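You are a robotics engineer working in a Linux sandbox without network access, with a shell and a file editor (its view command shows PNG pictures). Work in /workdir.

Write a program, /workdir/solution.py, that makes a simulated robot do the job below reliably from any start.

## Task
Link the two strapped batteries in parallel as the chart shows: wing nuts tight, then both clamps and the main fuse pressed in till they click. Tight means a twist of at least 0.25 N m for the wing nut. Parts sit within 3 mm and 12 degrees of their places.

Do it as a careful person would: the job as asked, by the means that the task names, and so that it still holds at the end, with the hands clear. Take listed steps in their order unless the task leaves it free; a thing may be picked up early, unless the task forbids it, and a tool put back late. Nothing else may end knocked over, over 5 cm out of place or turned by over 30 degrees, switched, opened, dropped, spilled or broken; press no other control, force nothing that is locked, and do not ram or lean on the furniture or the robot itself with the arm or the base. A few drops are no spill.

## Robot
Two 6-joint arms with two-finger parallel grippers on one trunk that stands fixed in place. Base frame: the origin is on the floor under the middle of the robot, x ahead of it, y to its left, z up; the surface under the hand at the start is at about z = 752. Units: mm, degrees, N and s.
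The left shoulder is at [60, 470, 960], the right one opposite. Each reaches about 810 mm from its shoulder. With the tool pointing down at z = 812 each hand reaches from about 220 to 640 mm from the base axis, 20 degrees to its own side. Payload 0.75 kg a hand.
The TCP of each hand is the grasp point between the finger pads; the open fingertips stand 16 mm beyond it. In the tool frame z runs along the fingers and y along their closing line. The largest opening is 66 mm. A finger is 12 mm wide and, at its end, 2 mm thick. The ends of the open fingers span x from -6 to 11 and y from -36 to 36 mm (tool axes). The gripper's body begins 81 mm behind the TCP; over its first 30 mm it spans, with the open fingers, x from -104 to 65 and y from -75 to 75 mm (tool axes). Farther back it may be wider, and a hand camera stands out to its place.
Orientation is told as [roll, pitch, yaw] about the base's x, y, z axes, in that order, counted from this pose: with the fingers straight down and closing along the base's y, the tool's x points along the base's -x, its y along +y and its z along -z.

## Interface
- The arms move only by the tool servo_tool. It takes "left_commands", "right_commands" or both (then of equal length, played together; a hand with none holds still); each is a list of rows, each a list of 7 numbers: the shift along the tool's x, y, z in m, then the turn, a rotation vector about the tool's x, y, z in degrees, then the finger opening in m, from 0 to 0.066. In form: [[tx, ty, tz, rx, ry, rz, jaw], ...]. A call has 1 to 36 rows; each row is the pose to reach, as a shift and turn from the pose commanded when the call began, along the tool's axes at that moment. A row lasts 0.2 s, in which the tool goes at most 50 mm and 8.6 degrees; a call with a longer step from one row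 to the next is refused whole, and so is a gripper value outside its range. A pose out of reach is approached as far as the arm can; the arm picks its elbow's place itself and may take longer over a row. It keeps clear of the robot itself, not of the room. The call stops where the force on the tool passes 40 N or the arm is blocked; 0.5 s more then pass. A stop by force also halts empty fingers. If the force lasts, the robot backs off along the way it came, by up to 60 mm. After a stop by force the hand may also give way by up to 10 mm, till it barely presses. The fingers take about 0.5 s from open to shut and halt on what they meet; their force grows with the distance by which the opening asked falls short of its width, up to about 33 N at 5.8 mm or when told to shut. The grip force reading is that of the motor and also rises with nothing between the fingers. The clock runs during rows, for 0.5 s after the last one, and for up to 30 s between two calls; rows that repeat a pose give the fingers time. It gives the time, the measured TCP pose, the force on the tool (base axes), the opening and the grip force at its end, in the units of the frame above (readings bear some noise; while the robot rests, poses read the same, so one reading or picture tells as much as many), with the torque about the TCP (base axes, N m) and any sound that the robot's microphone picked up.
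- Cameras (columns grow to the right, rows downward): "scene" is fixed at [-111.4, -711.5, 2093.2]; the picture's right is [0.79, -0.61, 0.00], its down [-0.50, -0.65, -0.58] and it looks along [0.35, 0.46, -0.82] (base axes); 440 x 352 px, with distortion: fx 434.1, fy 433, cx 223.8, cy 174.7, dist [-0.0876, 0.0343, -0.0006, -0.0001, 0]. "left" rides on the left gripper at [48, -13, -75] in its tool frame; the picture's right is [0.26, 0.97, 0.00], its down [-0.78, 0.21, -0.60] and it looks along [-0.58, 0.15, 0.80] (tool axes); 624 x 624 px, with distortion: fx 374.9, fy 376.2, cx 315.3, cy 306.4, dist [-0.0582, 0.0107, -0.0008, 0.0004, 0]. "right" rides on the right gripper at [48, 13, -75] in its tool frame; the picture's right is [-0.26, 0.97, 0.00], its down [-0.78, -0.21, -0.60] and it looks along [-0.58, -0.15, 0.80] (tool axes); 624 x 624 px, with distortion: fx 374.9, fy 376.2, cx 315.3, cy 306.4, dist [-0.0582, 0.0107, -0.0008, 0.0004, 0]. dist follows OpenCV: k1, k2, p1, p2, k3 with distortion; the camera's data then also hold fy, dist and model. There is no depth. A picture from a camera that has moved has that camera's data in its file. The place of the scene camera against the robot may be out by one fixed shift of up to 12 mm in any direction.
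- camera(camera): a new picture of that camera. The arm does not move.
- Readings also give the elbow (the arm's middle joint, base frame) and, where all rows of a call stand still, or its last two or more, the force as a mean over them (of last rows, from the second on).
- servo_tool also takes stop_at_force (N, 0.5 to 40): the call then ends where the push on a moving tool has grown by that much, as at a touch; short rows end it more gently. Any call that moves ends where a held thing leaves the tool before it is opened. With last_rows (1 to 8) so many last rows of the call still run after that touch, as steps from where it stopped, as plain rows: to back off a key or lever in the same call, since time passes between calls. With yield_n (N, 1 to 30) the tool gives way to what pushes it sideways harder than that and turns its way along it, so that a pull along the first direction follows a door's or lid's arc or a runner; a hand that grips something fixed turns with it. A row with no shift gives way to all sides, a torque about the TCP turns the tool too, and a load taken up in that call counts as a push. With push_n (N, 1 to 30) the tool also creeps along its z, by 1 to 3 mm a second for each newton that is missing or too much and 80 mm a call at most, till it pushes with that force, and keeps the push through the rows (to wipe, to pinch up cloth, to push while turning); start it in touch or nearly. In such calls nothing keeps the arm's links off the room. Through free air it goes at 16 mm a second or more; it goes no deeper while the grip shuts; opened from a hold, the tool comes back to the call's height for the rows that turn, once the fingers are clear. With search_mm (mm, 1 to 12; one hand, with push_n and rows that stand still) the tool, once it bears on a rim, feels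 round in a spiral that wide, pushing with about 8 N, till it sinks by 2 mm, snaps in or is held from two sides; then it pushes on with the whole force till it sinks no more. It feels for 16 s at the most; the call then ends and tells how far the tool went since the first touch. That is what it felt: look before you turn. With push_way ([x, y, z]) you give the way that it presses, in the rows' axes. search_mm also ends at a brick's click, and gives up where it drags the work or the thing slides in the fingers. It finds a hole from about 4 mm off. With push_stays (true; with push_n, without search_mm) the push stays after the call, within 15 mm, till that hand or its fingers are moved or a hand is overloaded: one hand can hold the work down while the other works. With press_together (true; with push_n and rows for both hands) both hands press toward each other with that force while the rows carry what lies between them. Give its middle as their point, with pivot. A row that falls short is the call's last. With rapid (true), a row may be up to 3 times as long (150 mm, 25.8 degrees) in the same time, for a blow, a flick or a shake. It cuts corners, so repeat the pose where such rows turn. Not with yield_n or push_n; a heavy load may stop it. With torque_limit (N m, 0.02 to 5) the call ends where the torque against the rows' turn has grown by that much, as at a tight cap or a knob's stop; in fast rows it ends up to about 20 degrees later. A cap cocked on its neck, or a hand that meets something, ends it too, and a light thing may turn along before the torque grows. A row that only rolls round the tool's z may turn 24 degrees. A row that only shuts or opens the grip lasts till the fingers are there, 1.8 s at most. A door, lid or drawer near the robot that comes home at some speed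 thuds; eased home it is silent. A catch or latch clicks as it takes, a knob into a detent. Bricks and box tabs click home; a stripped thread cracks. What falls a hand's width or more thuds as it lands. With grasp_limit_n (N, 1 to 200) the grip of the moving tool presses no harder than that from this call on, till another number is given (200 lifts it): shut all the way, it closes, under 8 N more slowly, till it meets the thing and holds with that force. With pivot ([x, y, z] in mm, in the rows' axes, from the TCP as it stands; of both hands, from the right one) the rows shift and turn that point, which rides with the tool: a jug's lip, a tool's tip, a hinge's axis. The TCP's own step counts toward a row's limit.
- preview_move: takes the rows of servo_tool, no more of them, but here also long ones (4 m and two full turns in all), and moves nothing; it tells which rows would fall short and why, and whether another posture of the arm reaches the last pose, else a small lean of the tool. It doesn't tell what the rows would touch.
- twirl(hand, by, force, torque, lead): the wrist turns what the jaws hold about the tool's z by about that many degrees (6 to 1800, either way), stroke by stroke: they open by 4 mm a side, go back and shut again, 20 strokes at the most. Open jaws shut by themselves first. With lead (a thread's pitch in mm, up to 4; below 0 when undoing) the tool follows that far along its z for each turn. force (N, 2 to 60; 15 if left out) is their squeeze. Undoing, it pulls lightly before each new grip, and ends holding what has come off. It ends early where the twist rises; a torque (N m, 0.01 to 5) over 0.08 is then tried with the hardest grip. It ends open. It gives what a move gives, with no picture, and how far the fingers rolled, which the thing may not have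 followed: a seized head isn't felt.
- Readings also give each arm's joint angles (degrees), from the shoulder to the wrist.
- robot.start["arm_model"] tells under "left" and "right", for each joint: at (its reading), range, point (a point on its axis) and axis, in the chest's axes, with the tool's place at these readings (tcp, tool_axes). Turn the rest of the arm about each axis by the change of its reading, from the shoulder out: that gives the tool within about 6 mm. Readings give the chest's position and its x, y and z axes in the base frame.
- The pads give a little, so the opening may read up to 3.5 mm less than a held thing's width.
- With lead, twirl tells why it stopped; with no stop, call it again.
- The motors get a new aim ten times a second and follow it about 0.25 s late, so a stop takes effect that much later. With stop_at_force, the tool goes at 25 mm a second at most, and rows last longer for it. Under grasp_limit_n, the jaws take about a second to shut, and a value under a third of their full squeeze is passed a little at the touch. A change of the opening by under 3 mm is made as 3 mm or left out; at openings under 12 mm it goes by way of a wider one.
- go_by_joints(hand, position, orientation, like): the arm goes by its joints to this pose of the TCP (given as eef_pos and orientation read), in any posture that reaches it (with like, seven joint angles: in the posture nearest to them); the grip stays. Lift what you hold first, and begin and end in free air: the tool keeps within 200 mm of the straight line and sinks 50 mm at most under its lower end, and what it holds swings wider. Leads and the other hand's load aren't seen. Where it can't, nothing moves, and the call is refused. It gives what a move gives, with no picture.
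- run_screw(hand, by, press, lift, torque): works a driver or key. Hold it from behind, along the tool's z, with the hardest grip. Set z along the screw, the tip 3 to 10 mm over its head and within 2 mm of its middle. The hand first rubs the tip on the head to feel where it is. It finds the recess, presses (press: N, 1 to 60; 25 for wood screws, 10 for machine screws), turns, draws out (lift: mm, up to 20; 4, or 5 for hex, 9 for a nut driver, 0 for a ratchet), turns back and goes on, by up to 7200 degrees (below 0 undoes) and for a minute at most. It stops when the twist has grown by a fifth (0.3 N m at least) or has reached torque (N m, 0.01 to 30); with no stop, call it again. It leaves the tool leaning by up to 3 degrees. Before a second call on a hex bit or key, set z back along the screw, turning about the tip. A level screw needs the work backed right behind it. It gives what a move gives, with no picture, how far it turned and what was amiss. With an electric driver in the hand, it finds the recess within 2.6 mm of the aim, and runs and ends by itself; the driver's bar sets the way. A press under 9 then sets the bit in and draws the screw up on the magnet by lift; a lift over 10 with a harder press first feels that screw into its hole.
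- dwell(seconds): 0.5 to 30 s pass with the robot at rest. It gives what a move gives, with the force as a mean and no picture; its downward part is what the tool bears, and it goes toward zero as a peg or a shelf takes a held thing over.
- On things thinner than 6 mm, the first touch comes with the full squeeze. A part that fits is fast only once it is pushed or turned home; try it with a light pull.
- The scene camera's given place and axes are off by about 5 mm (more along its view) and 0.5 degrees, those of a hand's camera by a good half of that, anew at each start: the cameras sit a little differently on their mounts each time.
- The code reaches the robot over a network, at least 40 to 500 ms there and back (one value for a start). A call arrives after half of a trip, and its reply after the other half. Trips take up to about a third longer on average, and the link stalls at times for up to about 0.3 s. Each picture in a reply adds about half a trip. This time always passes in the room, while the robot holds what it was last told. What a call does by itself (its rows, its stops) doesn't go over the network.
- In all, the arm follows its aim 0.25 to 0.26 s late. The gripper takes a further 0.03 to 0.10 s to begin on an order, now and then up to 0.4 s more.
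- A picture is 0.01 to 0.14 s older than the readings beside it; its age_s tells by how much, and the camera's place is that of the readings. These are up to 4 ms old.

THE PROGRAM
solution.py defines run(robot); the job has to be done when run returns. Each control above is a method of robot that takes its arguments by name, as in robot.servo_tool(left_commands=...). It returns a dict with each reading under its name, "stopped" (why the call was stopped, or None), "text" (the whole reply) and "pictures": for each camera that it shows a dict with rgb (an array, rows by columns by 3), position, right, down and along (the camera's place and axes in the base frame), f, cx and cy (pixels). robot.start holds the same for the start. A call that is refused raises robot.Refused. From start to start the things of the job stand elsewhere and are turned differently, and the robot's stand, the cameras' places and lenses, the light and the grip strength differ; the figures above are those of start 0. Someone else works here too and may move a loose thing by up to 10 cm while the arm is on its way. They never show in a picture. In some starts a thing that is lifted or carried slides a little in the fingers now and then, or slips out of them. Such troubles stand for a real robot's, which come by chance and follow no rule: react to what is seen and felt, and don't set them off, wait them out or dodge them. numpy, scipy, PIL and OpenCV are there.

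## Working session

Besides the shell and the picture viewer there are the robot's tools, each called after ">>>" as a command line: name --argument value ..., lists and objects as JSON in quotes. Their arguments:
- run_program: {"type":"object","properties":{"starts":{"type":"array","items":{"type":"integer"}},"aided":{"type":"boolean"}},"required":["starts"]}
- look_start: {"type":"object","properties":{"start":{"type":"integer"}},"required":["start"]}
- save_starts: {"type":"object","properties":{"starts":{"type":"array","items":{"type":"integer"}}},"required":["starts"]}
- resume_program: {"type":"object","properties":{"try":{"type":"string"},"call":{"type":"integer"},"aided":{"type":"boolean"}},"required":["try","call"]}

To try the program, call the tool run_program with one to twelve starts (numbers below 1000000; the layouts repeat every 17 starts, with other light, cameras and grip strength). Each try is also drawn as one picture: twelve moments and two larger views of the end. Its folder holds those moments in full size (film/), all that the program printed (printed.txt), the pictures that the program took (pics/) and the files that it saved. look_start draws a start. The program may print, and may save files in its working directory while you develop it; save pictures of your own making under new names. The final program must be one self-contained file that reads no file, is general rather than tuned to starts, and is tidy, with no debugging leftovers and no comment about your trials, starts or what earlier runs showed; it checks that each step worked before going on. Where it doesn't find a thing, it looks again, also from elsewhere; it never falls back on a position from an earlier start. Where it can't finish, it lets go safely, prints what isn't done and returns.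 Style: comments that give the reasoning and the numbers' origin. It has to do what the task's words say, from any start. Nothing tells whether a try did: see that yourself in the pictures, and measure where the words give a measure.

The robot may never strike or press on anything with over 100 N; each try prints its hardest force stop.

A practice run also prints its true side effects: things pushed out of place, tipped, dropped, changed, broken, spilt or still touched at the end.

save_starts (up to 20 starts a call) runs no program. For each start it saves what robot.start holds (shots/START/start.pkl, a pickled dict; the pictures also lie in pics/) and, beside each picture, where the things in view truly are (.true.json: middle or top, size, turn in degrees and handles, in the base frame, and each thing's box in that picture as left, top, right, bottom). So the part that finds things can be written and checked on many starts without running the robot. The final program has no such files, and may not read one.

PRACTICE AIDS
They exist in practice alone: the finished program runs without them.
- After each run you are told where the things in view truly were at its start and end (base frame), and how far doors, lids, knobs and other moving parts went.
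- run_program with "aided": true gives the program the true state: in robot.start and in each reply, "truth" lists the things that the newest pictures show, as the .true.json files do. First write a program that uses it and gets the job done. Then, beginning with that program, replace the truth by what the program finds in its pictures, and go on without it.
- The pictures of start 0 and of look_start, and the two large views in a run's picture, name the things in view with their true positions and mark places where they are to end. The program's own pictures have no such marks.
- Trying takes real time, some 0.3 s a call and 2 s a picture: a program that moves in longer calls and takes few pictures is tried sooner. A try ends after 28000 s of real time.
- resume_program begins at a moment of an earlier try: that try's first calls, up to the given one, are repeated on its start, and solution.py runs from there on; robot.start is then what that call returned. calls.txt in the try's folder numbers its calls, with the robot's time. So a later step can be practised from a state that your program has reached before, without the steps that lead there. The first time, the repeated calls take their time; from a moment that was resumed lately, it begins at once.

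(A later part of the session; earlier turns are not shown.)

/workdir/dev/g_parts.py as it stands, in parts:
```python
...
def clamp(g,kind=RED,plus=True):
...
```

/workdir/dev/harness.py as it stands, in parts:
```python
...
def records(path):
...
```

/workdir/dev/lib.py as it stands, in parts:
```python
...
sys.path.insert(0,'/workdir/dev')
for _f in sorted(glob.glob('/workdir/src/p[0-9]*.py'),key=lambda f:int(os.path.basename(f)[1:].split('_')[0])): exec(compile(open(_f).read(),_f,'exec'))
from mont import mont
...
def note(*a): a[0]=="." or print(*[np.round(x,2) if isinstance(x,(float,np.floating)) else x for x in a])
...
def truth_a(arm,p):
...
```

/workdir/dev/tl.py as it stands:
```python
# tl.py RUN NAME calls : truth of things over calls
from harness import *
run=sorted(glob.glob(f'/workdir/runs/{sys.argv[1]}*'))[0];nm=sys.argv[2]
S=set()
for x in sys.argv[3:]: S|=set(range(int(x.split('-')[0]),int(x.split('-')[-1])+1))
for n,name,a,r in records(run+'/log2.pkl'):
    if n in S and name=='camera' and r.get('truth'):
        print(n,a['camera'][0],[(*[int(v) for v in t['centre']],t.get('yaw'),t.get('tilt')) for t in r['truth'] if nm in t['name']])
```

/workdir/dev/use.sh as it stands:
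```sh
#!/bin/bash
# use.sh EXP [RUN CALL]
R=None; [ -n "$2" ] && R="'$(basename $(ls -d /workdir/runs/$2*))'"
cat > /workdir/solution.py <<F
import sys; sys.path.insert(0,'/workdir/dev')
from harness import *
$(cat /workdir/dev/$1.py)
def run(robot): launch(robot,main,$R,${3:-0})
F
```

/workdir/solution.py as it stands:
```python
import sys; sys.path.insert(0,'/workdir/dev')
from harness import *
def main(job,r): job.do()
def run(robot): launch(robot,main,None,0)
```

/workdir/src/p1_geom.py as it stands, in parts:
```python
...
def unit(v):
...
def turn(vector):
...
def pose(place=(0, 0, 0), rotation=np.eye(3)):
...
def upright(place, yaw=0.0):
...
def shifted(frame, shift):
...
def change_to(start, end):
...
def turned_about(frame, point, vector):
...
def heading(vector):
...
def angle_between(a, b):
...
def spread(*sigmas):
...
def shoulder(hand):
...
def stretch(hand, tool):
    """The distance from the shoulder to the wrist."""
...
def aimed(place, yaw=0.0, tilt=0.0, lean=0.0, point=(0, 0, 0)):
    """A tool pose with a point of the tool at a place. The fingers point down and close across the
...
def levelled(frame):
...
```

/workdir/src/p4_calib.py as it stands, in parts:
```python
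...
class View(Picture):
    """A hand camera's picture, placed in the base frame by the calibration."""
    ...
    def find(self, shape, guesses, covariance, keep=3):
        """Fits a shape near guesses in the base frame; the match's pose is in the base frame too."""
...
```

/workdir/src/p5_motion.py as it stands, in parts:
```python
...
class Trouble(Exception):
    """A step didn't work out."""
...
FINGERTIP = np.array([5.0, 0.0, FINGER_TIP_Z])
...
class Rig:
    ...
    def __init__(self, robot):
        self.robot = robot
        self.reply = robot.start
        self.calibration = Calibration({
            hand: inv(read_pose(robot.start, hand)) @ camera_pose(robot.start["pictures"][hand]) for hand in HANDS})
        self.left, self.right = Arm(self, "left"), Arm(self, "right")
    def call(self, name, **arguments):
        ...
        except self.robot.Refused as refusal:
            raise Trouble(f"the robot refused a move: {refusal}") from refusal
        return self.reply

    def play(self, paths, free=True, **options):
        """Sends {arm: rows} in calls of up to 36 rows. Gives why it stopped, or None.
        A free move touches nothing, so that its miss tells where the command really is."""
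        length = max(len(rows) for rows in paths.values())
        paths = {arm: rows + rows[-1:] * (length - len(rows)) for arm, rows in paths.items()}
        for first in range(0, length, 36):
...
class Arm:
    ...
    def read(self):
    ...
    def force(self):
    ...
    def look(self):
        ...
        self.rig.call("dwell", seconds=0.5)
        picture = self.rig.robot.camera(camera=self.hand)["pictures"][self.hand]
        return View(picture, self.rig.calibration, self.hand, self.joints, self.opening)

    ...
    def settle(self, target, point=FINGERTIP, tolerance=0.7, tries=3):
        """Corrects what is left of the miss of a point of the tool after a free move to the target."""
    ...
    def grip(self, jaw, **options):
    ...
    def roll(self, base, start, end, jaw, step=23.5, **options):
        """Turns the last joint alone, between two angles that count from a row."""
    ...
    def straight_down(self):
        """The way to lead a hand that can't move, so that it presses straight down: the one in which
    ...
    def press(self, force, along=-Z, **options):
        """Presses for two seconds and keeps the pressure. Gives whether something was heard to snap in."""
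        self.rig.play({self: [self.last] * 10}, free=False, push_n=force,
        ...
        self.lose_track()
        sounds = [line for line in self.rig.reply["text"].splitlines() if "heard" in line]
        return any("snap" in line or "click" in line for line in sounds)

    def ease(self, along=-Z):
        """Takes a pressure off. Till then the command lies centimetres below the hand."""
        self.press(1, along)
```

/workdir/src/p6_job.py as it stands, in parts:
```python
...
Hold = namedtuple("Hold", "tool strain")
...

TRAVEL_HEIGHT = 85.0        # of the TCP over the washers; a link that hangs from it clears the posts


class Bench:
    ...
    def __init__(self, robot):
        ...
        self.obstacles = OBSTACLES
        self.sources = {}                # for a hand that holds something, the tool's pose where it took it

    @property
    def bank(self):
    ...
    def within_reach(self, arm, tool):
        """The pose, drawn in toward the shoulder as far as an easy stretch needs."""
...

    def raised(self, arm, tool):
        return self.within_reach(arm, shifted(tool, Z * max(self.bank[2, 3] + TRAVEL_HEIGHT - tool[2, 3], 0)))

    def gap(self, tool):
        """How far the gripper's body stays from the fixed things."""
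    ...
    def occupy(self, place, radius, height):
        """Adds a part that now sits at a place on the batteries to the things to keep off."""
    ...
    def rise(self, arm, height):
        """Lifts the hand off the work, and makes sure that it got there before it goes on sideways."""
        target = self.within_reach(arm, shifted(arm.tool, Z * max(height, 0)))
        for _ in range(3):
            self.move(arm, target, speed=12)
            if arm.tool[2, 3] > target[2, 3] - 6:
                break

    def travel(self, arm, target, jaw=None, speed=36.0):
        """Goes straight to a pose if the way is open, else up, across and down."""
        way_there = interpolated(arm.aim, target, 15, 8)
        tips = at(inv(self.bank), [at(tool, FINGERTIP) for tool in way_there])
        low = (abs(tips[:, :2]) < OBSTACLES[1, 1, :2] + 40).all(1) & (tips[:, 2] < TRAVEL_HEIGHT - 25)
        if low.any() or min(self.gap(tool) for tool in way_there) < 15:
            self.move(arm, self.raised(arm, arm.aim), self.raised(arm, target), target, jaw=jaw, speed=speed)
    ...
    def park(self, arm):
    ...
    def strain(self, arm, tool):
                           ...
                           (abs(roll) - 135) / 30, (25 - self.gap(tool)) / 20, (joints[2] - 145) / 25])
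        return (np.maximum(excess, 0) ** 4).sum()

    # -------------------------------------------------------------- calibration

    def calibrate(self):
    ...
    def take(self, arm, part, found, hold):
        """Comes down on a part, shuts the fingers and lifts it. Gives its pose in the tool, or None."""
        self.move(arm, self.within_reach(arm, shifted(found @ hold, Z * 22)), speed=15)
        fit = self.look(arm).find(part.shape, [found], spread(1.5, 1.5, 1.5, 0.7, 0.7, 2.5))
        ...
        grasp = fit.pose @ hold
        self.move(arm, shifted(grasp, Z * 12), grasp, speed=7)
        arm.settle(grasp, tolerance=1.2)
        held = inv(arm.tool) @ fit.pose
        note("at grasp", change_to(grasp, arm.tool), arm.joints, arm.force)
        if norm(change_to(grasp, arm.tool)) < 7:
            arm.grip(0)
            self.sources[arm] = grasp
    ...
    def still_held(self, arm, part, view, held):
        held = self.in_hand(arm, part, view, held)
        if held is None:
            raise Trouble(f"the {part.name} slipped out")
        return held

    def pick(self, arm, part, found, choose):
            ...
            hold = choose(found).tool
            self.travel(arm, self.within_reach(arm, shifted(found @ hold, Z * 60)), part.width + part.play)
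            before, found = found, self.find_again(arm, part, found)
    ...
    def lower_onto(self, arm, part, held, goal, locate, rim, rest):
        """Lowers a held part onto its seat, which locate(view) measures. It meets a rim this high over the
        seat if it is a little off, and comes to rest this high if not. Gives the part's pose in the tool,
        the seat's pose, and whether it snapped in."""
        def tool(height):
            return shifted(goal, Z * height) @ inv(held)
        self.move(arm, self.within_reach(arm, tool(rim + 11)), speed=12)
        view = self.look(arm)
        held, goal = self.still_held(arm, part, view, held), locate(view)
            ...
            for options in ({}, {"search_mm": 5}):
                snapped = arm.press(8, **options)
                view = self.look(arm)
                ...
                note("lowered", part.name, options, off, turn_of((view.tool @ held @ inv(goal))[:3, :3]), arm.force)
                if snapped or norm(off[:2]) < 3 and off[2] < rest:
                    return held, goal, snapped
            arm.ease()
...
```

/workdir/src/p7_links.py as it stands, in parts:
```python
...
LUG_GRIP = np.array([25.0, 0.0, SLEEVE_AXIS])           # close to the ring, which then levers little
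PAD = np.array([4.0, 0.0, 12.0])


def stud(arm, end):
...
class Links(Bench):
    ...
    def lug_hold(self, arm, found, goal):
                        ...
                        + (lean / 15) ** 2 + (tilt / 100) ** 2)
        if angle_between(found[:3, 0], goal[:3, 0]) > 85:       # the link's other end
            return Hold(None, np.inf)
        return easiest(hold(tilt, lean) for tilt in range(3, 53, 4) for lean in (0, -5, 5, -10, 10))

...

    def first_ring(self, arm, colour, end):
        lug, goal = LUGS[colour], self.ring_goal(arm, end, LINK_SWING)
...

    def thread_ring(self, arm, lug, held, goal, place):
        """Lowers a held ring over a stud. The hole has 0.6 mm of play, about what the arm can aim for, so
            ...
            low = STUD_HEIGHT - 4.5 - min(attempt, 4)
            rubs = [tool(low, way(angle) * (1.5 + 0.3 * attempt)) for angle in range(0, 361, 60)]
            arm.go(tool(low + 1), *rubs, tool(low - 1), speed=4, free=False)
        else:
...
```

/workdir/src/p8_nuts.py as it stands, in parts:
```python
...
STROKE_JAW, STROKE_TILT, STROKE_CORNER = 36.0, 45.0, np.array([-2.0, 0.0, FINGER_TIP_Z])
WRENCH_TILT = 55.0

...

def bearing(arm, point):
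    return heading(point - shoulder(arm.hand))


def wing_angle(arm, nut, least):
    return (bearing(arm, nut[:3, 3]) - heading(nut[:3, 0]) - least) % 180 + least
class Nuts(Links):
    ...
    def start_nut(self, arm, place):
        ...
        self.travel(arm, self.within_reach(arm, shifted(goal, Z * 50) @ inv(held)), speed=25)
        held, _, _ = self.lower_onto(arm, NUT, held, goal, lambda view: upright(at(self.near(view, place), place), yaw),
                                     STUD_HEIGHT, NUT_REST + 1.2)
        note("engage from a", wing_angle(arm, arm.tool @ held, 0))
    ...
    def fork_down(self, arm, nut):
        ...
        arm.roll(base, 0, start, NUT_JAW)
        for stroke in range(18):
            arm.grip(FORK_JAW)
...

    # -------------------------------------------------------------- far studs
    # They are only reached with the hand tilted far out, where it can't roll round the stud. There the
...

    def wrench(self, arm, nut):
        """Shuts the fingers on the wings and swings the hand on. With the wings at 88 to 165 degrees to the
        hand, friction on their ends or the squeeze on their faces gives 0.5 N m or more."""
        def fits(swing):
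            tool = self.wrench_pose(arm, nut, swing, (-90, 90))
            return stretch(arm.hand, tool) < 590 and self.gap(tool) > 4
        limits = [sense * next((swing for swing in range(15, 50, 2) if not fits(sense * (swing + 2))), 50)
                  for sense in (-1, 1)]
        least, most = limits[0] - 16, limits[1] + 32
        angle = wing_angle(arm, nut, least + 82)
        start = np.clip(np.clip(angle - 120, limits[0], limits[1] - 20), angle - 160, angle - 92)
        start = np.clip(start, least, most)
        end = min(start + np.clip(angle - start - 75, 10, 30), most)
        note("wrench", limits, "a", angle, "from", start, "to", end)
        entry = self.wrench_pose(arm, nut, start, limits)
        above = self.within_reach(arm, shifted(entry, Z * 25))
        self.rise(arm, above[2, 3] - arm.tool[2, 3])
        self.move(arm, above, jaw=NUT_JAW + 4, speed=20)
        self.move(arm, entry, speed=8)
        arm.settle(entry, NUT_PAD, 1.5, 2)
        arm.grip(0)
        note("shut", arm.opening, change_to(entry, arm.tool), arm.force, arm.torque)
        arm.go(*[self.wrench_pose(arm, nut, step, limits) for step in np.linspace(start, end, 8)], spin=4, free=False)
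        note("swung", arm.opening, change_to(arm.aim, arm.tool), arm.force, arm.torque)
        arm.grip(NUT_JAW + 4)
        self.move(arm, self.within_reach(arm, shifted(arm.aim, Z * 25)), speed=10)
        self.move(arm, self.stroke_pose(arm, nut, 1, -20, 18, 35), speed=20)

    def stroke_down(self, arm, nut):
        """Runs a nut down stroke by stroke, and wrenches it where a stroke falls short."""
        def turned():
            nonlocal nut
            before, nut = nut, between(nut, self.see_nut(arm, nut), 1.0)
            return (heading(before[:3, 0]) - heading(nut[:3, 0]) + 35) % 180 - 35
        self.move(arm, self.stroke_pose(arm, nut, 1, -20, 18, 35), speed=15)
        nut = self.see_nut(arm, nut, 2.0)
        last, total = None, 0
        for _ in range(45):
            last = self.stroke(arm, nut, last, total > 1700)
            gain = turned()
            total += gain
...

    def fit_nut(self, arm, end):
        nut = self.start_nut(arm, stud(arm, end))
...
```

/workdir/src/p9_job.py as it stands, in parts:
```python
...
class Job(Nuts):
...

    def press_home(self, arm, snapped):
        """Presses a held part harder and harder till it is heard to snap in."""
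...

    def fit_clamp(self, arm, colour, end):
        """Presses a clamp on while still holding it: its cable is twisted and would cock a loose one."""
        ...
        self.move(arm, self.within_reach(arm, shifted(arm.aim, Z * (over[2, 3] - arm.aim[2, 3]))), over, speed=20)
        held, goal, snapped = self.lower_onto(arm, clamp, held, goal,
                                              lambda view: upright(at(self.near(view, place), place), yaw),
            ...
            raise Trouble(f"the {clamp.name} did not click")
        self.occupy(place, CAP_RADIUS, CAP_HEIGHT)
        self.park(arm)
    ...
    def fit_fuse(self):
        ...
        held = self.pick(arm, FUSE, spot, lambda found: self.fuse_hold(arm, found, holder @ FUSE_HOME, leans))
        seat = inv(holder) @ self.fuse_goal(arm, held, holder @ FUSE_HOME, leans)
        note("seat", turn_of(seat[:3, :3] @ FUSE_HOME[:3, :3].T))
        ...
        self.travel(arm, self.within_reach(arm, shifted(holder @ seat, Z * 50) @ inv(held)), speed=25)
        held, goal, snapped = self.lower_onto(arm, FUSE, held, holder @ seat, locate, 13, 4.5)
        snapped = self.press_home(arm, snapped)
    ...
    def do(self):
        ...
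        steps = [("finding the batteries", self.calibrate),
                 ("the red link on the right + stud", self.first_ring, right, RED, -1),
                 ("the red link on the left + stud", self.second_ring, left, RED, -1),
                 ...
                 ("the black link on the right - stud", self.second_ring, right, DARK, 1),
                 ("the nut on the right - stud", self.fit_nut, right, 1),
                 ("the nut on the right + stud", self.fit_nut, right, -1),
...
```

View /workdir/view/a.png

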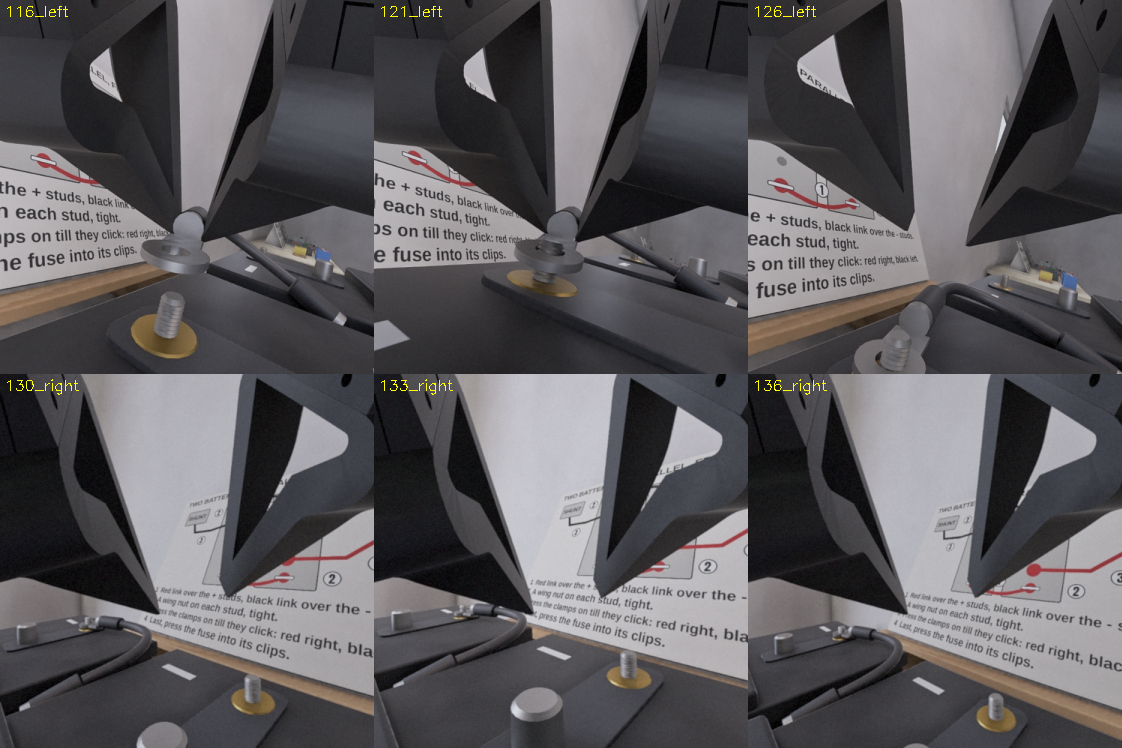

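```bash
cd /workdir; cut -c1-190 runs/046_start11/out.txt | awk '{$1=$1};1' | sed -n '6,24p'; python dev/tl.py 046_start11 'red ring' 45-66; python dev/t11.py 046_start11 right 50-58 | cut -c1-200; grep -l 'left the tool' runs/*/out.txt | while read f; do echo $f $(grep 'left the tool' $f | cut -c1-14); done; python - <<'E'
import sys; sys.path.insert(0,'/workdir/dev')
from harness import *
for n,name,a,r in records('/workdir/runs/046_start11/log2.pkl'):
    if n==62 or n==55: print(n,r['text'][:700] if n==55 else r.get('truth'))
E
python dev/show.py 046_start11 54-72 -s 0.6 -n 3
```

```text
[39 t58] == the red link on the right + stud
[42 t61] scan red lug [(0.69, array([ 324., -345.])), (0.68, array([ 341., -547.])), (0.26, array([ 662., -404.])), (0.18, array([ 617., -533.]))]
[45 t68] again red lug 15 [(0.71, array([ 1.3, 3.4, 1. , 0. , -0.8, 0. ])), (0.35, array([-2.3, 11.3, -0.9, 0.6, -0.4, 1.7]))]
[48 t73] take 0.76 89.38 [-0.09 -0.23 0.46 0.04 -0.22 0.08]
[49 t75] at grasp [-0.61 -0.44 0.81 -0.15 -0.09 -0.03] [ -14. 18.9 134.8 7.9 31.1 -143.9] [0.6 0.2 6.7]
[53 t79] held 0.76 79 [-0.92 1.99 -2.84 1.49 1.78 3.35] 13.0
[55 t85] < servo_tool heard: thud | stopped in row 4 (right hand): the held thing left the tool; the commanded pose is now the measured one
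[55 t87] Trouble with the red link on the right + stud: the right arm was stopped: stopped in row 4 (right hand): the held thing left the tool; the commanded pose is now the measured one.
[58 t93] == the red link on the right + stud
[61 t96] scan red lug [(0.55, array([ 529., -423.])), (0.37, array([ 661., -395.])), (0.27, array([ 665., -396.])), (0.15, array([ 622., -535.]))]
[64 t104] again red lug 15 [(0.08, array([-17.7, 9.5, 1.4, -0.5, -0.3, -15.2]))]
[64 t104] again red lug 130 [(0.08, array([-18.2, 9.7, -0.4, 0.3, 0.3, -15.5]))]
[67 t112] scan red lug [(0.67, array([ 345., -340.])), (0.58, array([ 527., -431.])), (0.39, array([ 663., -397.])), (0.39, array([ 661., -397.]))]
[70 t120] again red lug 15 []
[70 t120] again red lug 130 [(0.27, array([-10.1, 25.5, 2. , 0.4, 0.3, 9.5]))]
[73 t128] scan red lug [(0.32, array([ 664., -393.])), (0.22, array([ 650., -402.])), (0.12, array([ 621., -534.])), (-0.0, array([ 623., -547.]))]
[76 t133] scan red lug [(0.48, array([ 517., -420.])), (0.34, array([ 661., -394.])), (0.32, array([ 529., -375.])), (0.25, array([ 646., -403.]))]
[79 t141] again red lug 15 [(0.18, array([-4.4, 10.9, 3.1, 0.4, -0.1, 0.5]))]
[79 t141] again red lug 130 [(0.18, array([-4.5, 11.2, 2.4, 0.5, -0.1, 0.5]))]
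45 r [(316, -365, 746, -113.0, 0), (331, -527, 746, 123.0, 0)]
48 r [(316, -365, 746, -113.0, 0), (331, -527, 746, 123.0, 0)]
53 r [(323, -363, 751, -113.0, 9), (332, -526, 772, 119.0, 3)]
61 r [(368, -335, 749, 1.0, 146), (509, -404, 765, 118.0, 135)]
64 r [(368, -335, 749, 1.0, 146), (509, -404, 765, 118.0, 135)]
50 servo {} (1, [-0.0, -0.0, 0.0], 0) [323.3, -524.5, 757.2] [-2.6, -0.9, 10.4] 13.0 
51 servo {} (3, [9.0, 1.4, 31.7], 0) [327.8, -521.6, 780.6] [0.5, 0.0, -3.6] 13.0 
52 dwell {'seconds': 0.5}  [328.0, -521.5, 780.9] [-0.2, -0.8, -3.0] 13.0 
54 servo {} (26, [73.0, 357.3, 222.7], 0) [330.6, -163.6, 999.1] [-0.5, -4.6, 2.0] 10.8 
55 servo {} (4, [-2.3, 3.7, -38.7], 0) [324.5, -151.4, 962.2] [0.8, 0.4, 1.1] 0.0 stopped in row 4 (right hand): the held thing left the tool; the commanded pose is now the measured one
56 servo {} (1, [-0.0, -0.0, 0.0], 14) [324.0, -151.8, 962.1] [-1.3, -2.1, -0.3] 14.0 
57 servo {} (4, [0.8, 0.4, 51.7], 14) [323.4, -153.4, 1004.6] [-0.9, -1.2, -2.3] 14.0 
58 servo {} (16, [-250.5, 103.5, 97.6], 14) [330.4, -431.0, 1070.1] [0.3, -0.4, -1.8] 14.0 
runs/013_start0/out.txt [137 t165] <
runs/016_start0/out.txt [132 t145] <
runs/017_start0/out.txt [134 t147] <
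runs/040_start14/out.txt [58 t75] < s lib.Trouble: t
runs/046_start11/out.txt [55 t85] < s [55 t87] Troub
55 time: 86.6
left_eef_pos: [329.6, 424.8, 1078.6]
left_orientation: [-1.3, -1.0, -1.6]
left_contact_force: [1.2, -0.2, 0.0]
left_ft_torque: [-0.01, -0.01, 0.01]
left_gripper_width: 65.9
left_grasp_force: 0.0
left_joint angles: [8.6, -16.9, 0.0, 104.3, 1.2, 91.5, 7.0]
left_elbow: [29.9, 475.0, 1263.8]
right_eef_pos: [324.5, -151.4, 962.2]
right_orientation: [0.4, -8.5, 112.5]
right_contact_force: [0.8, 0.4, 1.1]
right_ft_torque: [-0.07, 0.03, -0.01]
right_gripper_width: 0.0
right_grasp_force: 25.4
right_joint angles: [46.6, 10.7, 0.0, 95.5, 8.3, 70.9, -68.6]
right_elbow: [139.2, -386.9, 1244.0]
right joints allow a turn about the tool's z of: [240.0, -100.0]
chest position: [0.1, 0.1, 959.8]
ch
62 [{'name': 'red ring lug', 'centre': [368.0, -335.0, 749.0], 'size': [62.0, 21.0, 13.0], 'yaw': 1.0, 'tilt': 146, 'foot_top_z': [736.0, 761.0]}, {'name': 'red ring lug', 'centre': [509.0, -404.0, 765.0], 'size': [62.0, 21.0, 13.0], 'yaw': 118.0, 'tilt': 135, 'foot_top_z': [740.0, 789.0]}, {'name': 'black ring lug', 'centre': [326.0, 262.0, 746.0], 'size': [62.0, 21.0, 13.0], 'yaw': 39.0, 'tilt': 0, 'foot_top_z': [740.0, 753.0]}, {'name': 'wing nut', 'centre': [445.0, -390.0, 747.0], 'size': [38.0, 17.0, 23.0], 'yaw': 26.0, 'tilt': 118, 'foot_top_z': [734.0, 760.0]}, {'name': 'wing nut', 'centre': [532.0, -468.0, 751.0], 'size': [38.0, 17.0, 23.0], 'yaw': 22.0, 'tilt': 0, 'foot_top_z': [740.0, 763.0]}, {'name': 'red push-on clamp', 'centre': [676.0, -544.0, 752.0], 'size': [60.0, 32.0, 24.0], 'yaw': 174.0, 'tilt': 0, 'foot_top_z': [740.0, 764.0]}, {'name': 'wing nut', 'centre': [290.0, 196.0, 751.0], 'size': [38.0, 17.0, 23.0], 'yaw': -27.0, 'tilt': 0, 'foot_top_z': [740.0, 763.0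]}, {'name': 'wing nut', 'centre': [348.0, 169.0, 751.0], 'size': [38.0, 17.0, 23.0], 'yaw': 45.0, 'tilt': 0, 'foot_top_z': [740.0, 763.0]}, {'name': 'black push-on clamp', 'centre': [619.0, 450.0, 752.0], 'size': [60.0, 32.0, 24.0], 'yaw': 6.0, 'tilt': 0, 'foot_top_z': [740.0, 764.0]}, {'name': 'main fuse', 'centre': [608.0, 349.0, 759.0], 'size': [58.0, 22.0, 22.0], 'yaw': 1.0, 'tilt': 9, 'foot_top_z': [746.0, 771.0]}, {'name': 'red feed', 'centre': [537.0, -464.0, 745.0], 'corners': [[480.0, -407.0, 744.0], [481.0, -511.0, 744.0], [645.0, -541.0, 748.0], [636.0, -395.0, 752.0]], 'top_z': 752.0}, {'name': 'red link', 'centre': [453.0, -348.0, 749.0], 'corners': [[400.0, -335.0, 750.0], [495.0, -379.0, 750.0], [495.0, -379.0, 750.0], [400.0, -335.0, 750.0]], 'top_z': 752.0}, {'name': 'black link', 'centre': [382.0, 326.0, 745.0], 'corners': [[351.0, 282.0, 746.0], [351.0, 282.0, 746.0], [394.0, 379.0, 746.0], [394.0, 379.0, 746.0]], 'top_z': 746.0}, {'name': 'black feed', 'centre': [534.0, 327.0, 745.0], 'corners': [[511.0, 415.0, 744.0], [524.0, 252.0, 744.0], [636.0, 235.0, 752.0], [588.0, 447.0, 748.0]], 'top_z': 752.0}, {'name': 'fuse rest', 'centre': [608.0, 347.0, 746.0], 'size': [60.0, 56.0, 13.0], 'yaw': 1.0, 'tilt': 0, 'foot_top_z': [740.0, 753.0]}]
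```

View /workdir/view/a.png

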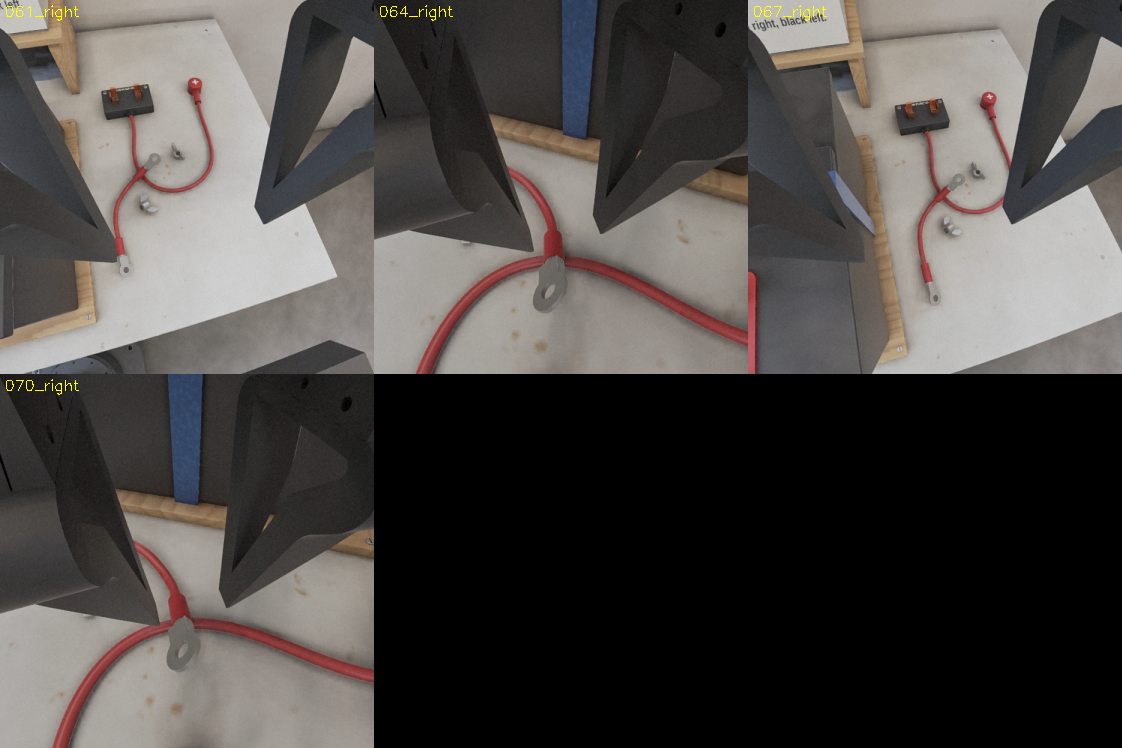

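```bash
cd /workdir; cp -r src dev/src_046; python - <<'E'
import re
def sub(f,a,b,n=1):
    p='/workdir/src/'+f;s=open(p).read();assert s.count(a)>=1,(f,a);open(p,'w').write(s.replace(a,b) if n==0 else s.replace(a,b,n))
# ---- p5
sub('p5_motion.py','''        self.reply = robot.start
''','''        self.reply = robot.start
        self.snaps = 0                   # how often something has been heard to snap in
''')
sub('p5_motion.py','''from refusal
        return self.reply
''','''from refusal
        self.listen(self.reply)
        return self.reply

    def listen(self, reply):
        sounds = [line for line in reply["text"].splitlines() if "heard" in line]
        self.snaps += any("snap" in line or "click" in line for line in sounds)
''')
sub('p5_motion.py','''        picture = self.rig.robot.camera(camera=self.hand)["pictures"][self.hand]
        return View(picture, self.rig''','''        reply = self.rig.robot.camera(camera=self.hand)
        self.rig.listen(reply)
        return View(reply["pictures"][self.hand], self.rig''')
sub('p5_motion.py','''        """Presses for two seconds and keeps the pressure. Gives whether something was heard to snap in."""''','''        """Presses for two seconds and keeps the pressure."""''')
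sub('p5_motion.py','''        sounds = [line for line in self.rig.reply["text"].splitlines() if "heard" in line]
        return any("snap" in line or "click" in line for line in sounds)

    def ease''','''
    def ease''')
# ---- p6
sub('p6_job.py','''TRAVEL_HEIGHT = 85.0        # of the TCP over the washers; a link that hangs from it clears the posts
''','''def backed_off(tool, distance):
    """A pose on the way to a grasp. Mostly back along the fingers, it keeps the part in the picture."""
    return shifted(tool, distance * unit(0.4 * Z - tool[:3, 2]))


TRAVEL_HEIGHT = 85.0        # of the TCP over the washers
''')
sub('p6_job.py','''    def raised(self, arm, tool):
        return self.within_reach(arm, shifted(tool, Z * max(self.bank[2, 3] + TRAVEL_HEIGHT - tool[2, 3], 0)))''','''    def raised(self, arm, tool, height=TRAVEL_HEIGHT):
        return self.within_reach(arm, shifted(tool, Z * max(self.bank[2, 3] + height - tool[2, 3], 0)))''')
sub('p6_job.py','''        for _ in range(3):
            self.move(arm, target, speed=12)
            if arm.tool[2, 3] > target[2, 3] - 6:
                break
''','''        for _ in range(3):
            self.move(arm, target, speed=12)
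            if arm.tool[2, 3] > target[2, 3] - 6:
                return
            note("not risen", change_to(target, arm.tool), arm.force)
            if norm(arm.force[:2]) > 12 and arm not in self.sources:
                # Friction holds a finger that is pressed against something: give way to the push.
                self.move(arm, shifted(arm.tool, 6 * unit(arm.force * [1, 1, 0])), jaw=arm.opening - 4, speed=12)
        if arm.tool[2, 3] < target[2, 3] - 0.6 * height - 6:
            raise Trouble(f"the {arm.hand} hand is caught")
''')
sub('p6_job.py','''        return (np.maximum(excess, 0) ** 4).sum()
''','''        impossible = stretch(arm.hand, tool) > FULL_REACH or abs(roll) > JOINT_HIGH[5] - 5 or self.gap(tool) < 0
        return (np.maximum(excess, 0) ** 4).sum() + 50 * impossible
''')
sub('p6_job.py','''        self.move(arm, self.within_reach(arm, shifted(found @ hold, Z * 22)), speed=15)''','''        self.move(arm, self.within_reach(arm, backed_off(found @ hold, 28)), speed=15)''')
sub('p6_job.py','''        self.move(arm, shifted(grasp, Z * 12), grasp, speed=7)
        arm.settle(grasp, tolerance=1.2)
''','''        self.move(arm, shifted(grasp, Z * 12), grasp, speed=7)
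        # Fingertips that already stand on the ground would only be twisted by a correction.
        miss = at(arm.tool, FINGERTIP) - at(grasp, FINGERTIP)
        if part.name == NUT.name or norm(miss / [2, 2, 3]) > 1:
            arm.settle(grasp, tolerance=1.2, tries=2)
''')
sub('p6_job.py','''self.within_reach(arm, shifted(found @ hold, Z * 60)), part.width + part.play)''','''self.within_reach(arm, backed_off(found @ hold, 70)), part.width + part.play)''')
sub('p6_job.py','''        seat if it is a little off, and comes to rest this high if not. Gives the part's pose in the tool,
        the seat's pose, and whether it snapped in."""
        def tool(height):
            return shifted(goal, Z * height) @ inv(held)
''','''        seat if it is a little off, and comes to rest this high if not. Gives the part's pose in the tool
        and the seat's pose."""
        def tool(height):
            return shifted(goal, Z * height) @ inv(held)
        snaps = self.rig.snaps
''')
sub('p6_job.py','''snapped = arm.press(8, **options)''','''arm.press(8, **options)''')
sub('p6_job.py','''                if snapped or norm(off[:2]) < 3 and off[2] < rest:
                    return held, goal, snapped''','''                if self.rig.snaps > snaps or norm(off[:2]) < 3 and off[2] < rest:
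                    return held, goal''')
# ---- p7
sub('p7_links.py','''PAD = np.array([4.0, 0.0, 12.0])
''','''PAD = np.array([4.0, 0.0, 12.0])
LINK_HEIGHT = 150.0         # of the TCP over the washers: the free end hangs up to 100 mm lower
''')
s=open('/workdir/src/p7_links.py').read()
a=s.index('    def first_ring');b=s.index('    def thread_ring')
s=s[:a]+'''    def first_ring(self, arm, lug, end):
        goal = self.ring_goal(arm, end, LINK_SWING)
        held = self.fetch(arm, lug, lambda found: self.lug_hold(arm, found, goal))
        over = self.within_reach(arm, shifted(goal, Z * 75) @ inv(held))
        self.move(arm, self.raised(arm, arm.aim, LINK_HEIGHT), speed=25)
        self.move(arm, self.raised(arm, over, LINK_HEIGHT), speed=25)
        note("carried", [(t["centre"], t["yaw"], t["tilt"]) for t in self.rig.robot.camera(camera="scene").get("truth") or [] if t["name"] == lug.name.replace("lug", "ring lug")])
        self.move(arm, over, speed=15)
        self.thread_ring(arm, lug, held, goal, stud(arm, end))
        self.park(arm)

    def find_ring(self, arm, lug, end):
        """Looks for the lug on this arm's side of a link whose other ring is on its stud. The lug then
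        lies on a circle round that stud. Gives its pose, or None."""
        goal, pivot = self.ring_goal(arm, end, 0), at(self.bank, stud(arm, end) * [1, -1, 1])
        for swing in (LINK_SWING / 2, -20, 8):
            middle = turned_about(goal, pivot, Z * swing)
            hold = self.lug_hold(arm, turned_about(goal, pivot, Z * LINK_SWING), goal).tool
            self.travel(arm, self.within_reach(arm, backed_off(middle @ hold, 75)), 66)
            view, best = self.look(arm), None
            # A cable that was bent on the way shortens the link and turns the lug.
            for bend in (0, 12, 24):
                bent = middle @ upright(X * bend, bend * arm.side * end)
                fit = view.find(lug.shape, [turned_about(bent, pivot, Z * more) for more in np.arange(-10, 10.1, 2)],
                                spread(3, 3, 2, 3, 3, 5), 2)
                best = fit if best is None or fit.share * np.sqrt(fit.count) > best.share * np.sqrt(best.count) else best
                if best.share > 0.65:
                    break
            note("second", swing, best.share, best.count, change_to(middle, best.pose))
            if best.share > 0.5 and best.count > 30:
                return levelled(best.pose)
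        return None

    def on_stud(self, arm, found, end):
        return found is not None and norm((found[:3, 3] - at(self.bank, stud(arm, end))) / [5, 5, 9]) < 1

    def other_ring(self, arm, lug, end):
        """Sees to it that the ring on this arm's side is on its stud, once the link's other one is."""
        goal = self.ring_goal(arm, end, 0)
        for _ in range(3):
            found = self.find_ring(arm, lug, end)
            if found is None:
                break
            if self.on_stud(arm, found, end):
                return self.park(arm)
            hold = self.lug_hold(arm, found, goal).tool
            self.travel(arm, self.within_reach(arm, backed_off(found @ hold, 60)), lug.width + lug.play)
            held = self.take(arm, lug, found, hold)
            if held is not None:
                self.thread_ring(arm, lug, held, goal, stud(arm, end))
                return self.park(arm)
        raise Trouble(f"the free {lug.name} was not picked up")

    def fit_link(self, first, second, colour, end):
        lug, begun = LUGS[colour], False
        for arm in (first, second):
            if self.retry and not begun:
                begun = self.on_stud(arm, self.find_ring(arm, lug, end), end)
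                self.park(arm)
        if not begun:
            self.first_ring(first, lug, end)
        # Lifting the second ring may lever the first one off, so that is looked at once more.
        for arm in (second, first):
            self.other_ring(arm, lug, end)

'''+s[b:]
s=s.replace('''            rubs = [tool(low, way(angle) * (1.5 + 0.3 * attempt)) for angle in range(0, 361, 60)]
''','''            # Across its reach the arm is so soft that a stuck ring needs a much wider lead.
            oval = turn(Z * bearing(arm, target)) * [1.5 + 0.3 * attempt, 1.5 + 1.5 * min(attempt, 3), 0]
            rubs = [tool(low, oval @ way(angle)) for angle in range(0, 361, 60)]
''')
s=s.replace('''        if angle_between(found[:3, 0], goal[:3, 0]) > 85:       # the link's other end
            return Hold(None, np.inf)
''','''        if angle_between(found[:3, 0], goal[:3, 0]) > 85:       # the link's other end
            return Hold(hold(3, 0).tool, np.inf)
''')
open('/workdir/src/p7_links.py','w').write(s)
sub('p8_nuts.py','''def bearing(arm, point):
    return heading(point - shoulder(arm.hand))


''','')
sub('p6_job.py','''def backed_off(''','''def bearing(arm, point):
    return heading(point - shoulder(arm.hand))


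def backed_off(''')
sub('p6_job.py','''the tool's pose where it took it
''','''the tool's pose where it took it
        self.retry = False               # whether the present step has been begun before
''')
E
grep -n "" src/p8_nuts.py | sed -n '18,24p'
```

```text
18:
19:
20:def wing_angle(arm, nut, least):
21:    return (bearing(arm, nut[:3, 3]) - heading(nut[:3, 0]) - least) % 180 + least
22:
23:
24:class Nuts(Links):
```

```bash
cd /workdir; python - <<'E'
def sub(f,a,b,n=1):
    p='/workdir/src/'+f;s=open(p).read();assert s.count(a)>=1,(f,a);open(p,'w').write(s.replace(a,b) if n==0 else s.replace(a,b,n))
def cut(f,a,b,new):
    p='/workdir/src/'+f;s=open(p).read();i=s.index(a);j=s.index(b,i) if b else len(s);open(p,'w').write(s[:i]+new+s[j:])
f='p8_nuts.py'
sub(f,'held, _, _ = self.lower_onto(arm, NUT, held, goal, lambda view: upright(at(self.near(view, place), place), yaw),\n                                     STUD','held, _ = self.lower_onto(arm, NUT, held, goal, lambda view: upright(at(self.near(view, place), place), yaw),\n                                  STUD')
cut(f,'        for stroke in range(18):','    # -------------------------------------------------------------- far studs','''        tight = False
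        for stroke in range(18):
            arm.grip(FORK_JAW)
            if arm.roll(base, start, FORK_ROLL, FORK_JAW, torque_limit=0.35):
                # A jolt can end a fast roll too. A slow one, to twice the twist that is asked, makes sure.
                note("stopped", stroke, arm.joints, arm.torque, arm.opening)
                arm.roll(arm.last, 0, -35, FORK_JAW)
                tight = "torque" in (arm.roll(arm.last, 0, 75, FORK_JAW, 5, torque_limit=0.5) or "")
                note("tight", tight, arm.joints, arm.torque, arm.force, arm.opening)
                arm.roll(arm.last, 0, -15, FORK_JAW)
                break
            arm.grip(NUT_JAW)
            start = -FORK_ROLL
            arm.roll(base, FORK_ROLL, start, NUT_JAW)
        arm.grip(NUT_JAW)
        self.rise(arm, 30)
        return tight

''')
cut(f,'    def wrench(self','    def fit_nut','''    def wrench(self, arm, nut):
        """Shuts the fingers on the wings and swings the hand on. With the wings at 88 to 165 degrees to the
        hand, friction on their ends or the squeeze on their faces gives 0.5 N m or more. Beyond a swing of
        27 degrees a finger would stand on the lug's barrel. Gives whether the fingers had the wings."""
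        def fits(swing):
            tool = self.wrench_pose(arm, nut, swing, (-90, 90))
            return stretch(arm.hand, tool) < 590 and self.gap(tool) > 4
        limits = [sense * next((swing for swing in range(15, 27, 2) if not fits(sense * (swing + 2))), 27)
                  for sense in (-1, 1)]
        least, most = limits[0] - 16, limits[1] + 32
        angle = wing_angle(arm, nut, least + 82)
        start = np.clip(np.clip(angle - 120, limits[0], limits[1] - 20), angle - 160, angle - 92)
        start = np.clip(start, least, most)
        end = min(start + np.clip(angle - start - 75, 10, 30), most)
        note("wrench", limits, "a", angle, "from", start, "to", end)
        entry = self.wrench_pose(arm, nut, start, limits)
        above = self.within_reach(arm, shifted(entry, Z * 25))
        self.rise(arm, above[2, 3] - arm.tool[2, 3])
        self.move(arm, above, jaw=NUT_JAW + 4, speed=20)
        self.move(arm, entry, speed=8)
        arm.settle(entry, NUT_PAD, 1.5, 2)
        arm.grip(0)
        gripped = arm.opening > 12
        note("shut", arm.opening, change_to(entry, arm.tool), arm.force, arm.torque)
        arm.go(*[self.wrench_pose(arm, nut, step, limits) for step in np.linspace(start, end, 8)], spin=4, free=False)
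        note("swung", arm.opening, change_to(arm.aim, arm.tool), arm.force, arm.torque)
        arm.grip(NUT_JAW - 2)
        self.rise(arm, 25)
        self.move(arm, self.stroke_pose(arm, nut, *STROKE_VIEW), speed=20)
        return gripped

    def stroke_down(self, arm, nut):
        """Runs a nut down stroke by stroke, and wrenches it where a stroke falls short. It is tight when
        it stops a stroke again after 14 more degrees, or when two wrenches in a row slip on it."""
        def turned():
            nonlocal nut
            before, nut = nut, self.see_nut(arm, nut)
            return (heading(before[:3, 0]) - heading(nut[:3, 0]) + 35) % 180 - 35
        self.move(arm, self.stroke_pose(arm, nut, *STROKE_VIEW), speed=15)
        nut = self.see_nut(arm, nut, 2.0)
        last, total, wrenched, slips = None, 0, 0, 0
        for _ in range(55):
            last = self.stroke(arm, nut, last, self.retry or total > 1700)
            gain = turned()
            total += gain
            note(last if gain < 9 else '.', last, gain, total, wing_angle(arm, nut, 0))
            if gain > 8:
                wrenched, slips = 0, 0
            elif wrenched > 14 or slips > 1:
                return True
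            else:
                gripped, gain = self.wrench(arm, nut), turned()
                note("gain", gain)
                last, wrenched, slips = None, wrenched + gain, slips + 1 if gripped and gain < 6 else 0
        return False

''')
cut(f,'    def fit_nut',None,'''    def nut_on(self, arm, place):
        """The pose of the nut on a stud, at any height of its thread, or None."""
        nut = upright(at(self.bank, place + Z * (NUT_REST + NUT_SEAT) / 2))
        self.travel(arm, self.within_reach(arm, self.stroke_pose(arm, nut, *STROKE_VIEW)), NUT_JAW)
        view = self.look(arm)
        guesses = [upright(at(self.bank, place + Z * height), yaw) for height in (4, 10) for yaw in range(0, 180, 15)]
        fit = view.find(NUT.shape, guesses, spread(1.5, 1.5, 2.5, 1, 1, 5), 1)
        height = at(inv(self.near(view, place)), fit.pose[:3, 3])[2]
        note("nut on", fit.share, fit.count, height, wing_angle(arm, fit.pose, 0), truth_a(arm, fit.pose))
        return (levelled(fit.pose), height) if fit.share > 0.5 else (None, None)

    def fit_nut(self, arm, end):
        place = stud(arm, end)
        nut = self.nut_on(arm, place)[0] if self.retry else None
        if nut is None:
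            nut = self.start_nut(arm, place)
        tight = self.stroke_down(arm, nut) if end > 0 else self.fork_down(arm, nut)
        self.rise(arm, 15)
        nut, height = self.nut_on(arm, place)
        if not tight or nut is None or height > (NUT_REST + NUT_SEAT) / 2:
            raise Trouble("the wing nut did not run down tight")
        self.occupy(place, WING_TIP, NUT_SEAT + WING_TOP)
        self.park(arm)
''')
sub(f,'WRENCH_TILT = 55.0','STROKE_VIEW = (1, -24, 18, 40)                                  # as stroke_pose takes it\nWRENCH_TILT = 55.0')
f='p9_job.py'
cut(f,'    def press_home','    def fit_clamp','''    def snap_in(self, arm, part, held, goal, locate, rim, rest):
        """Lowers a held part onto its seat and presses harder and harder till it is heard to snap in."""
        snaps = self.rig.snaps
        for _ in range(2):
            held, goal = self.lower_onto(arm, part, held, goal, locate, rim, rest)
            along = arm.straight_down()
            for force in PUSHES:
                if self.rig.snaps == snaps:
                    arm.press(force, along)
                    note("press", force, along, arm.force, arm.tool[:3, 3], arm.opening)
            arm.ease(along)
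            if self.rig.snaps > snaps:
                return goal
        raise Trouble(f"the {part.name} did not click")

    def seated(self, arm, part, goal):
        """Whether the camera sees a part at its seat."""
        fit = self.look(arm).find(part.shape, [goal], spread(2, 2, 2, 3, 3, 6))
        note("seated", part.name, fit.share, change_to(goal, fit.pose))
        return fit.share > 0.45 and norm((fit.pose[:3, 3] - goal[:3, 3]) / [6, 6, 5]) < 1

''')
cut(f,'        held, goal, snapped = self.lower_onto(arm, clamp','        self.occupy(place, CAP','''        goal = self.snap_in(arm, clamp, held, goal, lambda view: upright(at(self.near(view, place), place), yaw),
                            POST_HEIGHT, 9)
        self.let_go(arm, height=25)
        if not self.seated(arm, clamp, shifted(goal, Z * 3)):
            raise Trouble(f"the {clamp.name} did not stay on its post")
''')
cut(f,'        held, goal, snapped = self.lower_onto(arm, FUSE','        self.park(arm)\n\n    def clear','''        goal = self.snap_in(arm, FUSE, held, holder @ seat, locate, 13, 4.5)
        self.let_go(arm, 7, 30)
        if not self.seated(arm, FUSE, goal):
            raise Trouble("the fuse did not stay in its clips")
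''')
sub(f,'''        seat = inv(holder)''','''        if held is None:
            raise Trouble("the fuse was not picked up from the battery")
        seat = inv(holder)''')
cut(f,'                 ("the red link on the right + stud"','                 ("the nut on the right - stud"','''                 ("the red link", self.fit_link, right, left, RED, -1),
                 ("the black link", self.fit_link, left, right, DARK, 1),
''')
sub(f,'''            for _ in range(3):
                try:
                    note("==", name)
''','''            for attempt in range(4):
                self.retry = attempt > 0
                try:
                    note("==", name)
''')
E
cat dev/all.py; dev/use.sh all; python -c "
import sys; sys.path.insert(0,'dev'); import harness"; python -m pyflakes src/p7_links.py 2>&1 | head -3
```

```text
def main(job,r): job.do()
python3.13: No module named pyflakes
```

```bash
cd /workdir; cat > dev/ed.py <<'E'
def sub(f,a,b,n=1):
    p='/workdir/src/'+f;s=open(p).read();assert s.count(a)>=1,(f,a);open(p,'w').write(s.replace(a,b) if n==0 else s.replace(a,b,n))
def cut(f,a,b,new):
    p='/workdir/src/'+f;s=open(p).read();i=s.index(a);j=s.index(b,i) if b else len(s);open(p,'w').write(s[:i]+new+s[j:])
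E
python - <<'E'
import sys; sys.path.insert(0,'dev')
from ed import *
sub('p6_job.py','''    # -------------------------------------------------------------- calibration
''','''    def viewing(self, arm, point, distance):
        """An easy pose with a point this far before the fingertips, where they hide nothing."""
        options = [backed_off(aimed(point, bearing(arm, point), tilt, 0, FINGERTIP), distance) for tilt in range(15, 50, 5)]
        return self.within_reach(arm, min(options, key=lambda tool: self.strain(arm, tool)))

    # -------------------------------------------------------------- calibration
''')
sub('p8_nuts.py','''        nut = upright(at(self.bank, place + Z * (NUT_REST + NUT_SEAT) / 2))
        self.travel(arm, self.within_reach(arm, self.stroke_pose(arm, nut, *STROKE_VIEW)), NUT_JAW)
''','''        self.travel(arm, self.viewing(arm, at(self.bank, place + Z * 12), 50), 66)
''')
E
cat > dev/build.py <<'E'
import re,glob,os
s=''.join(open(f).read() for f in sorted(glob.glob('/workdir/src/p[0-9]*.py'),key=lambda f:int(os.path.basename(f)[1:].split('_')[0])))
s=re.sub(r'^ *note\(.*\n','',s,flags=re.M)
compile(s,'solution','exec')
open('/workdir/solution.py','w').write(s)
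print(len(s.splitlines()),'lines; long:',[i+1 for i,l in enumerate(s.splitlines()) if len(l)>120])
E
python dev/build.py; dev/use.sh all
```

```text
1857 lines; long: [798, 1179, 1238, 1431, 1601, 1772]
```

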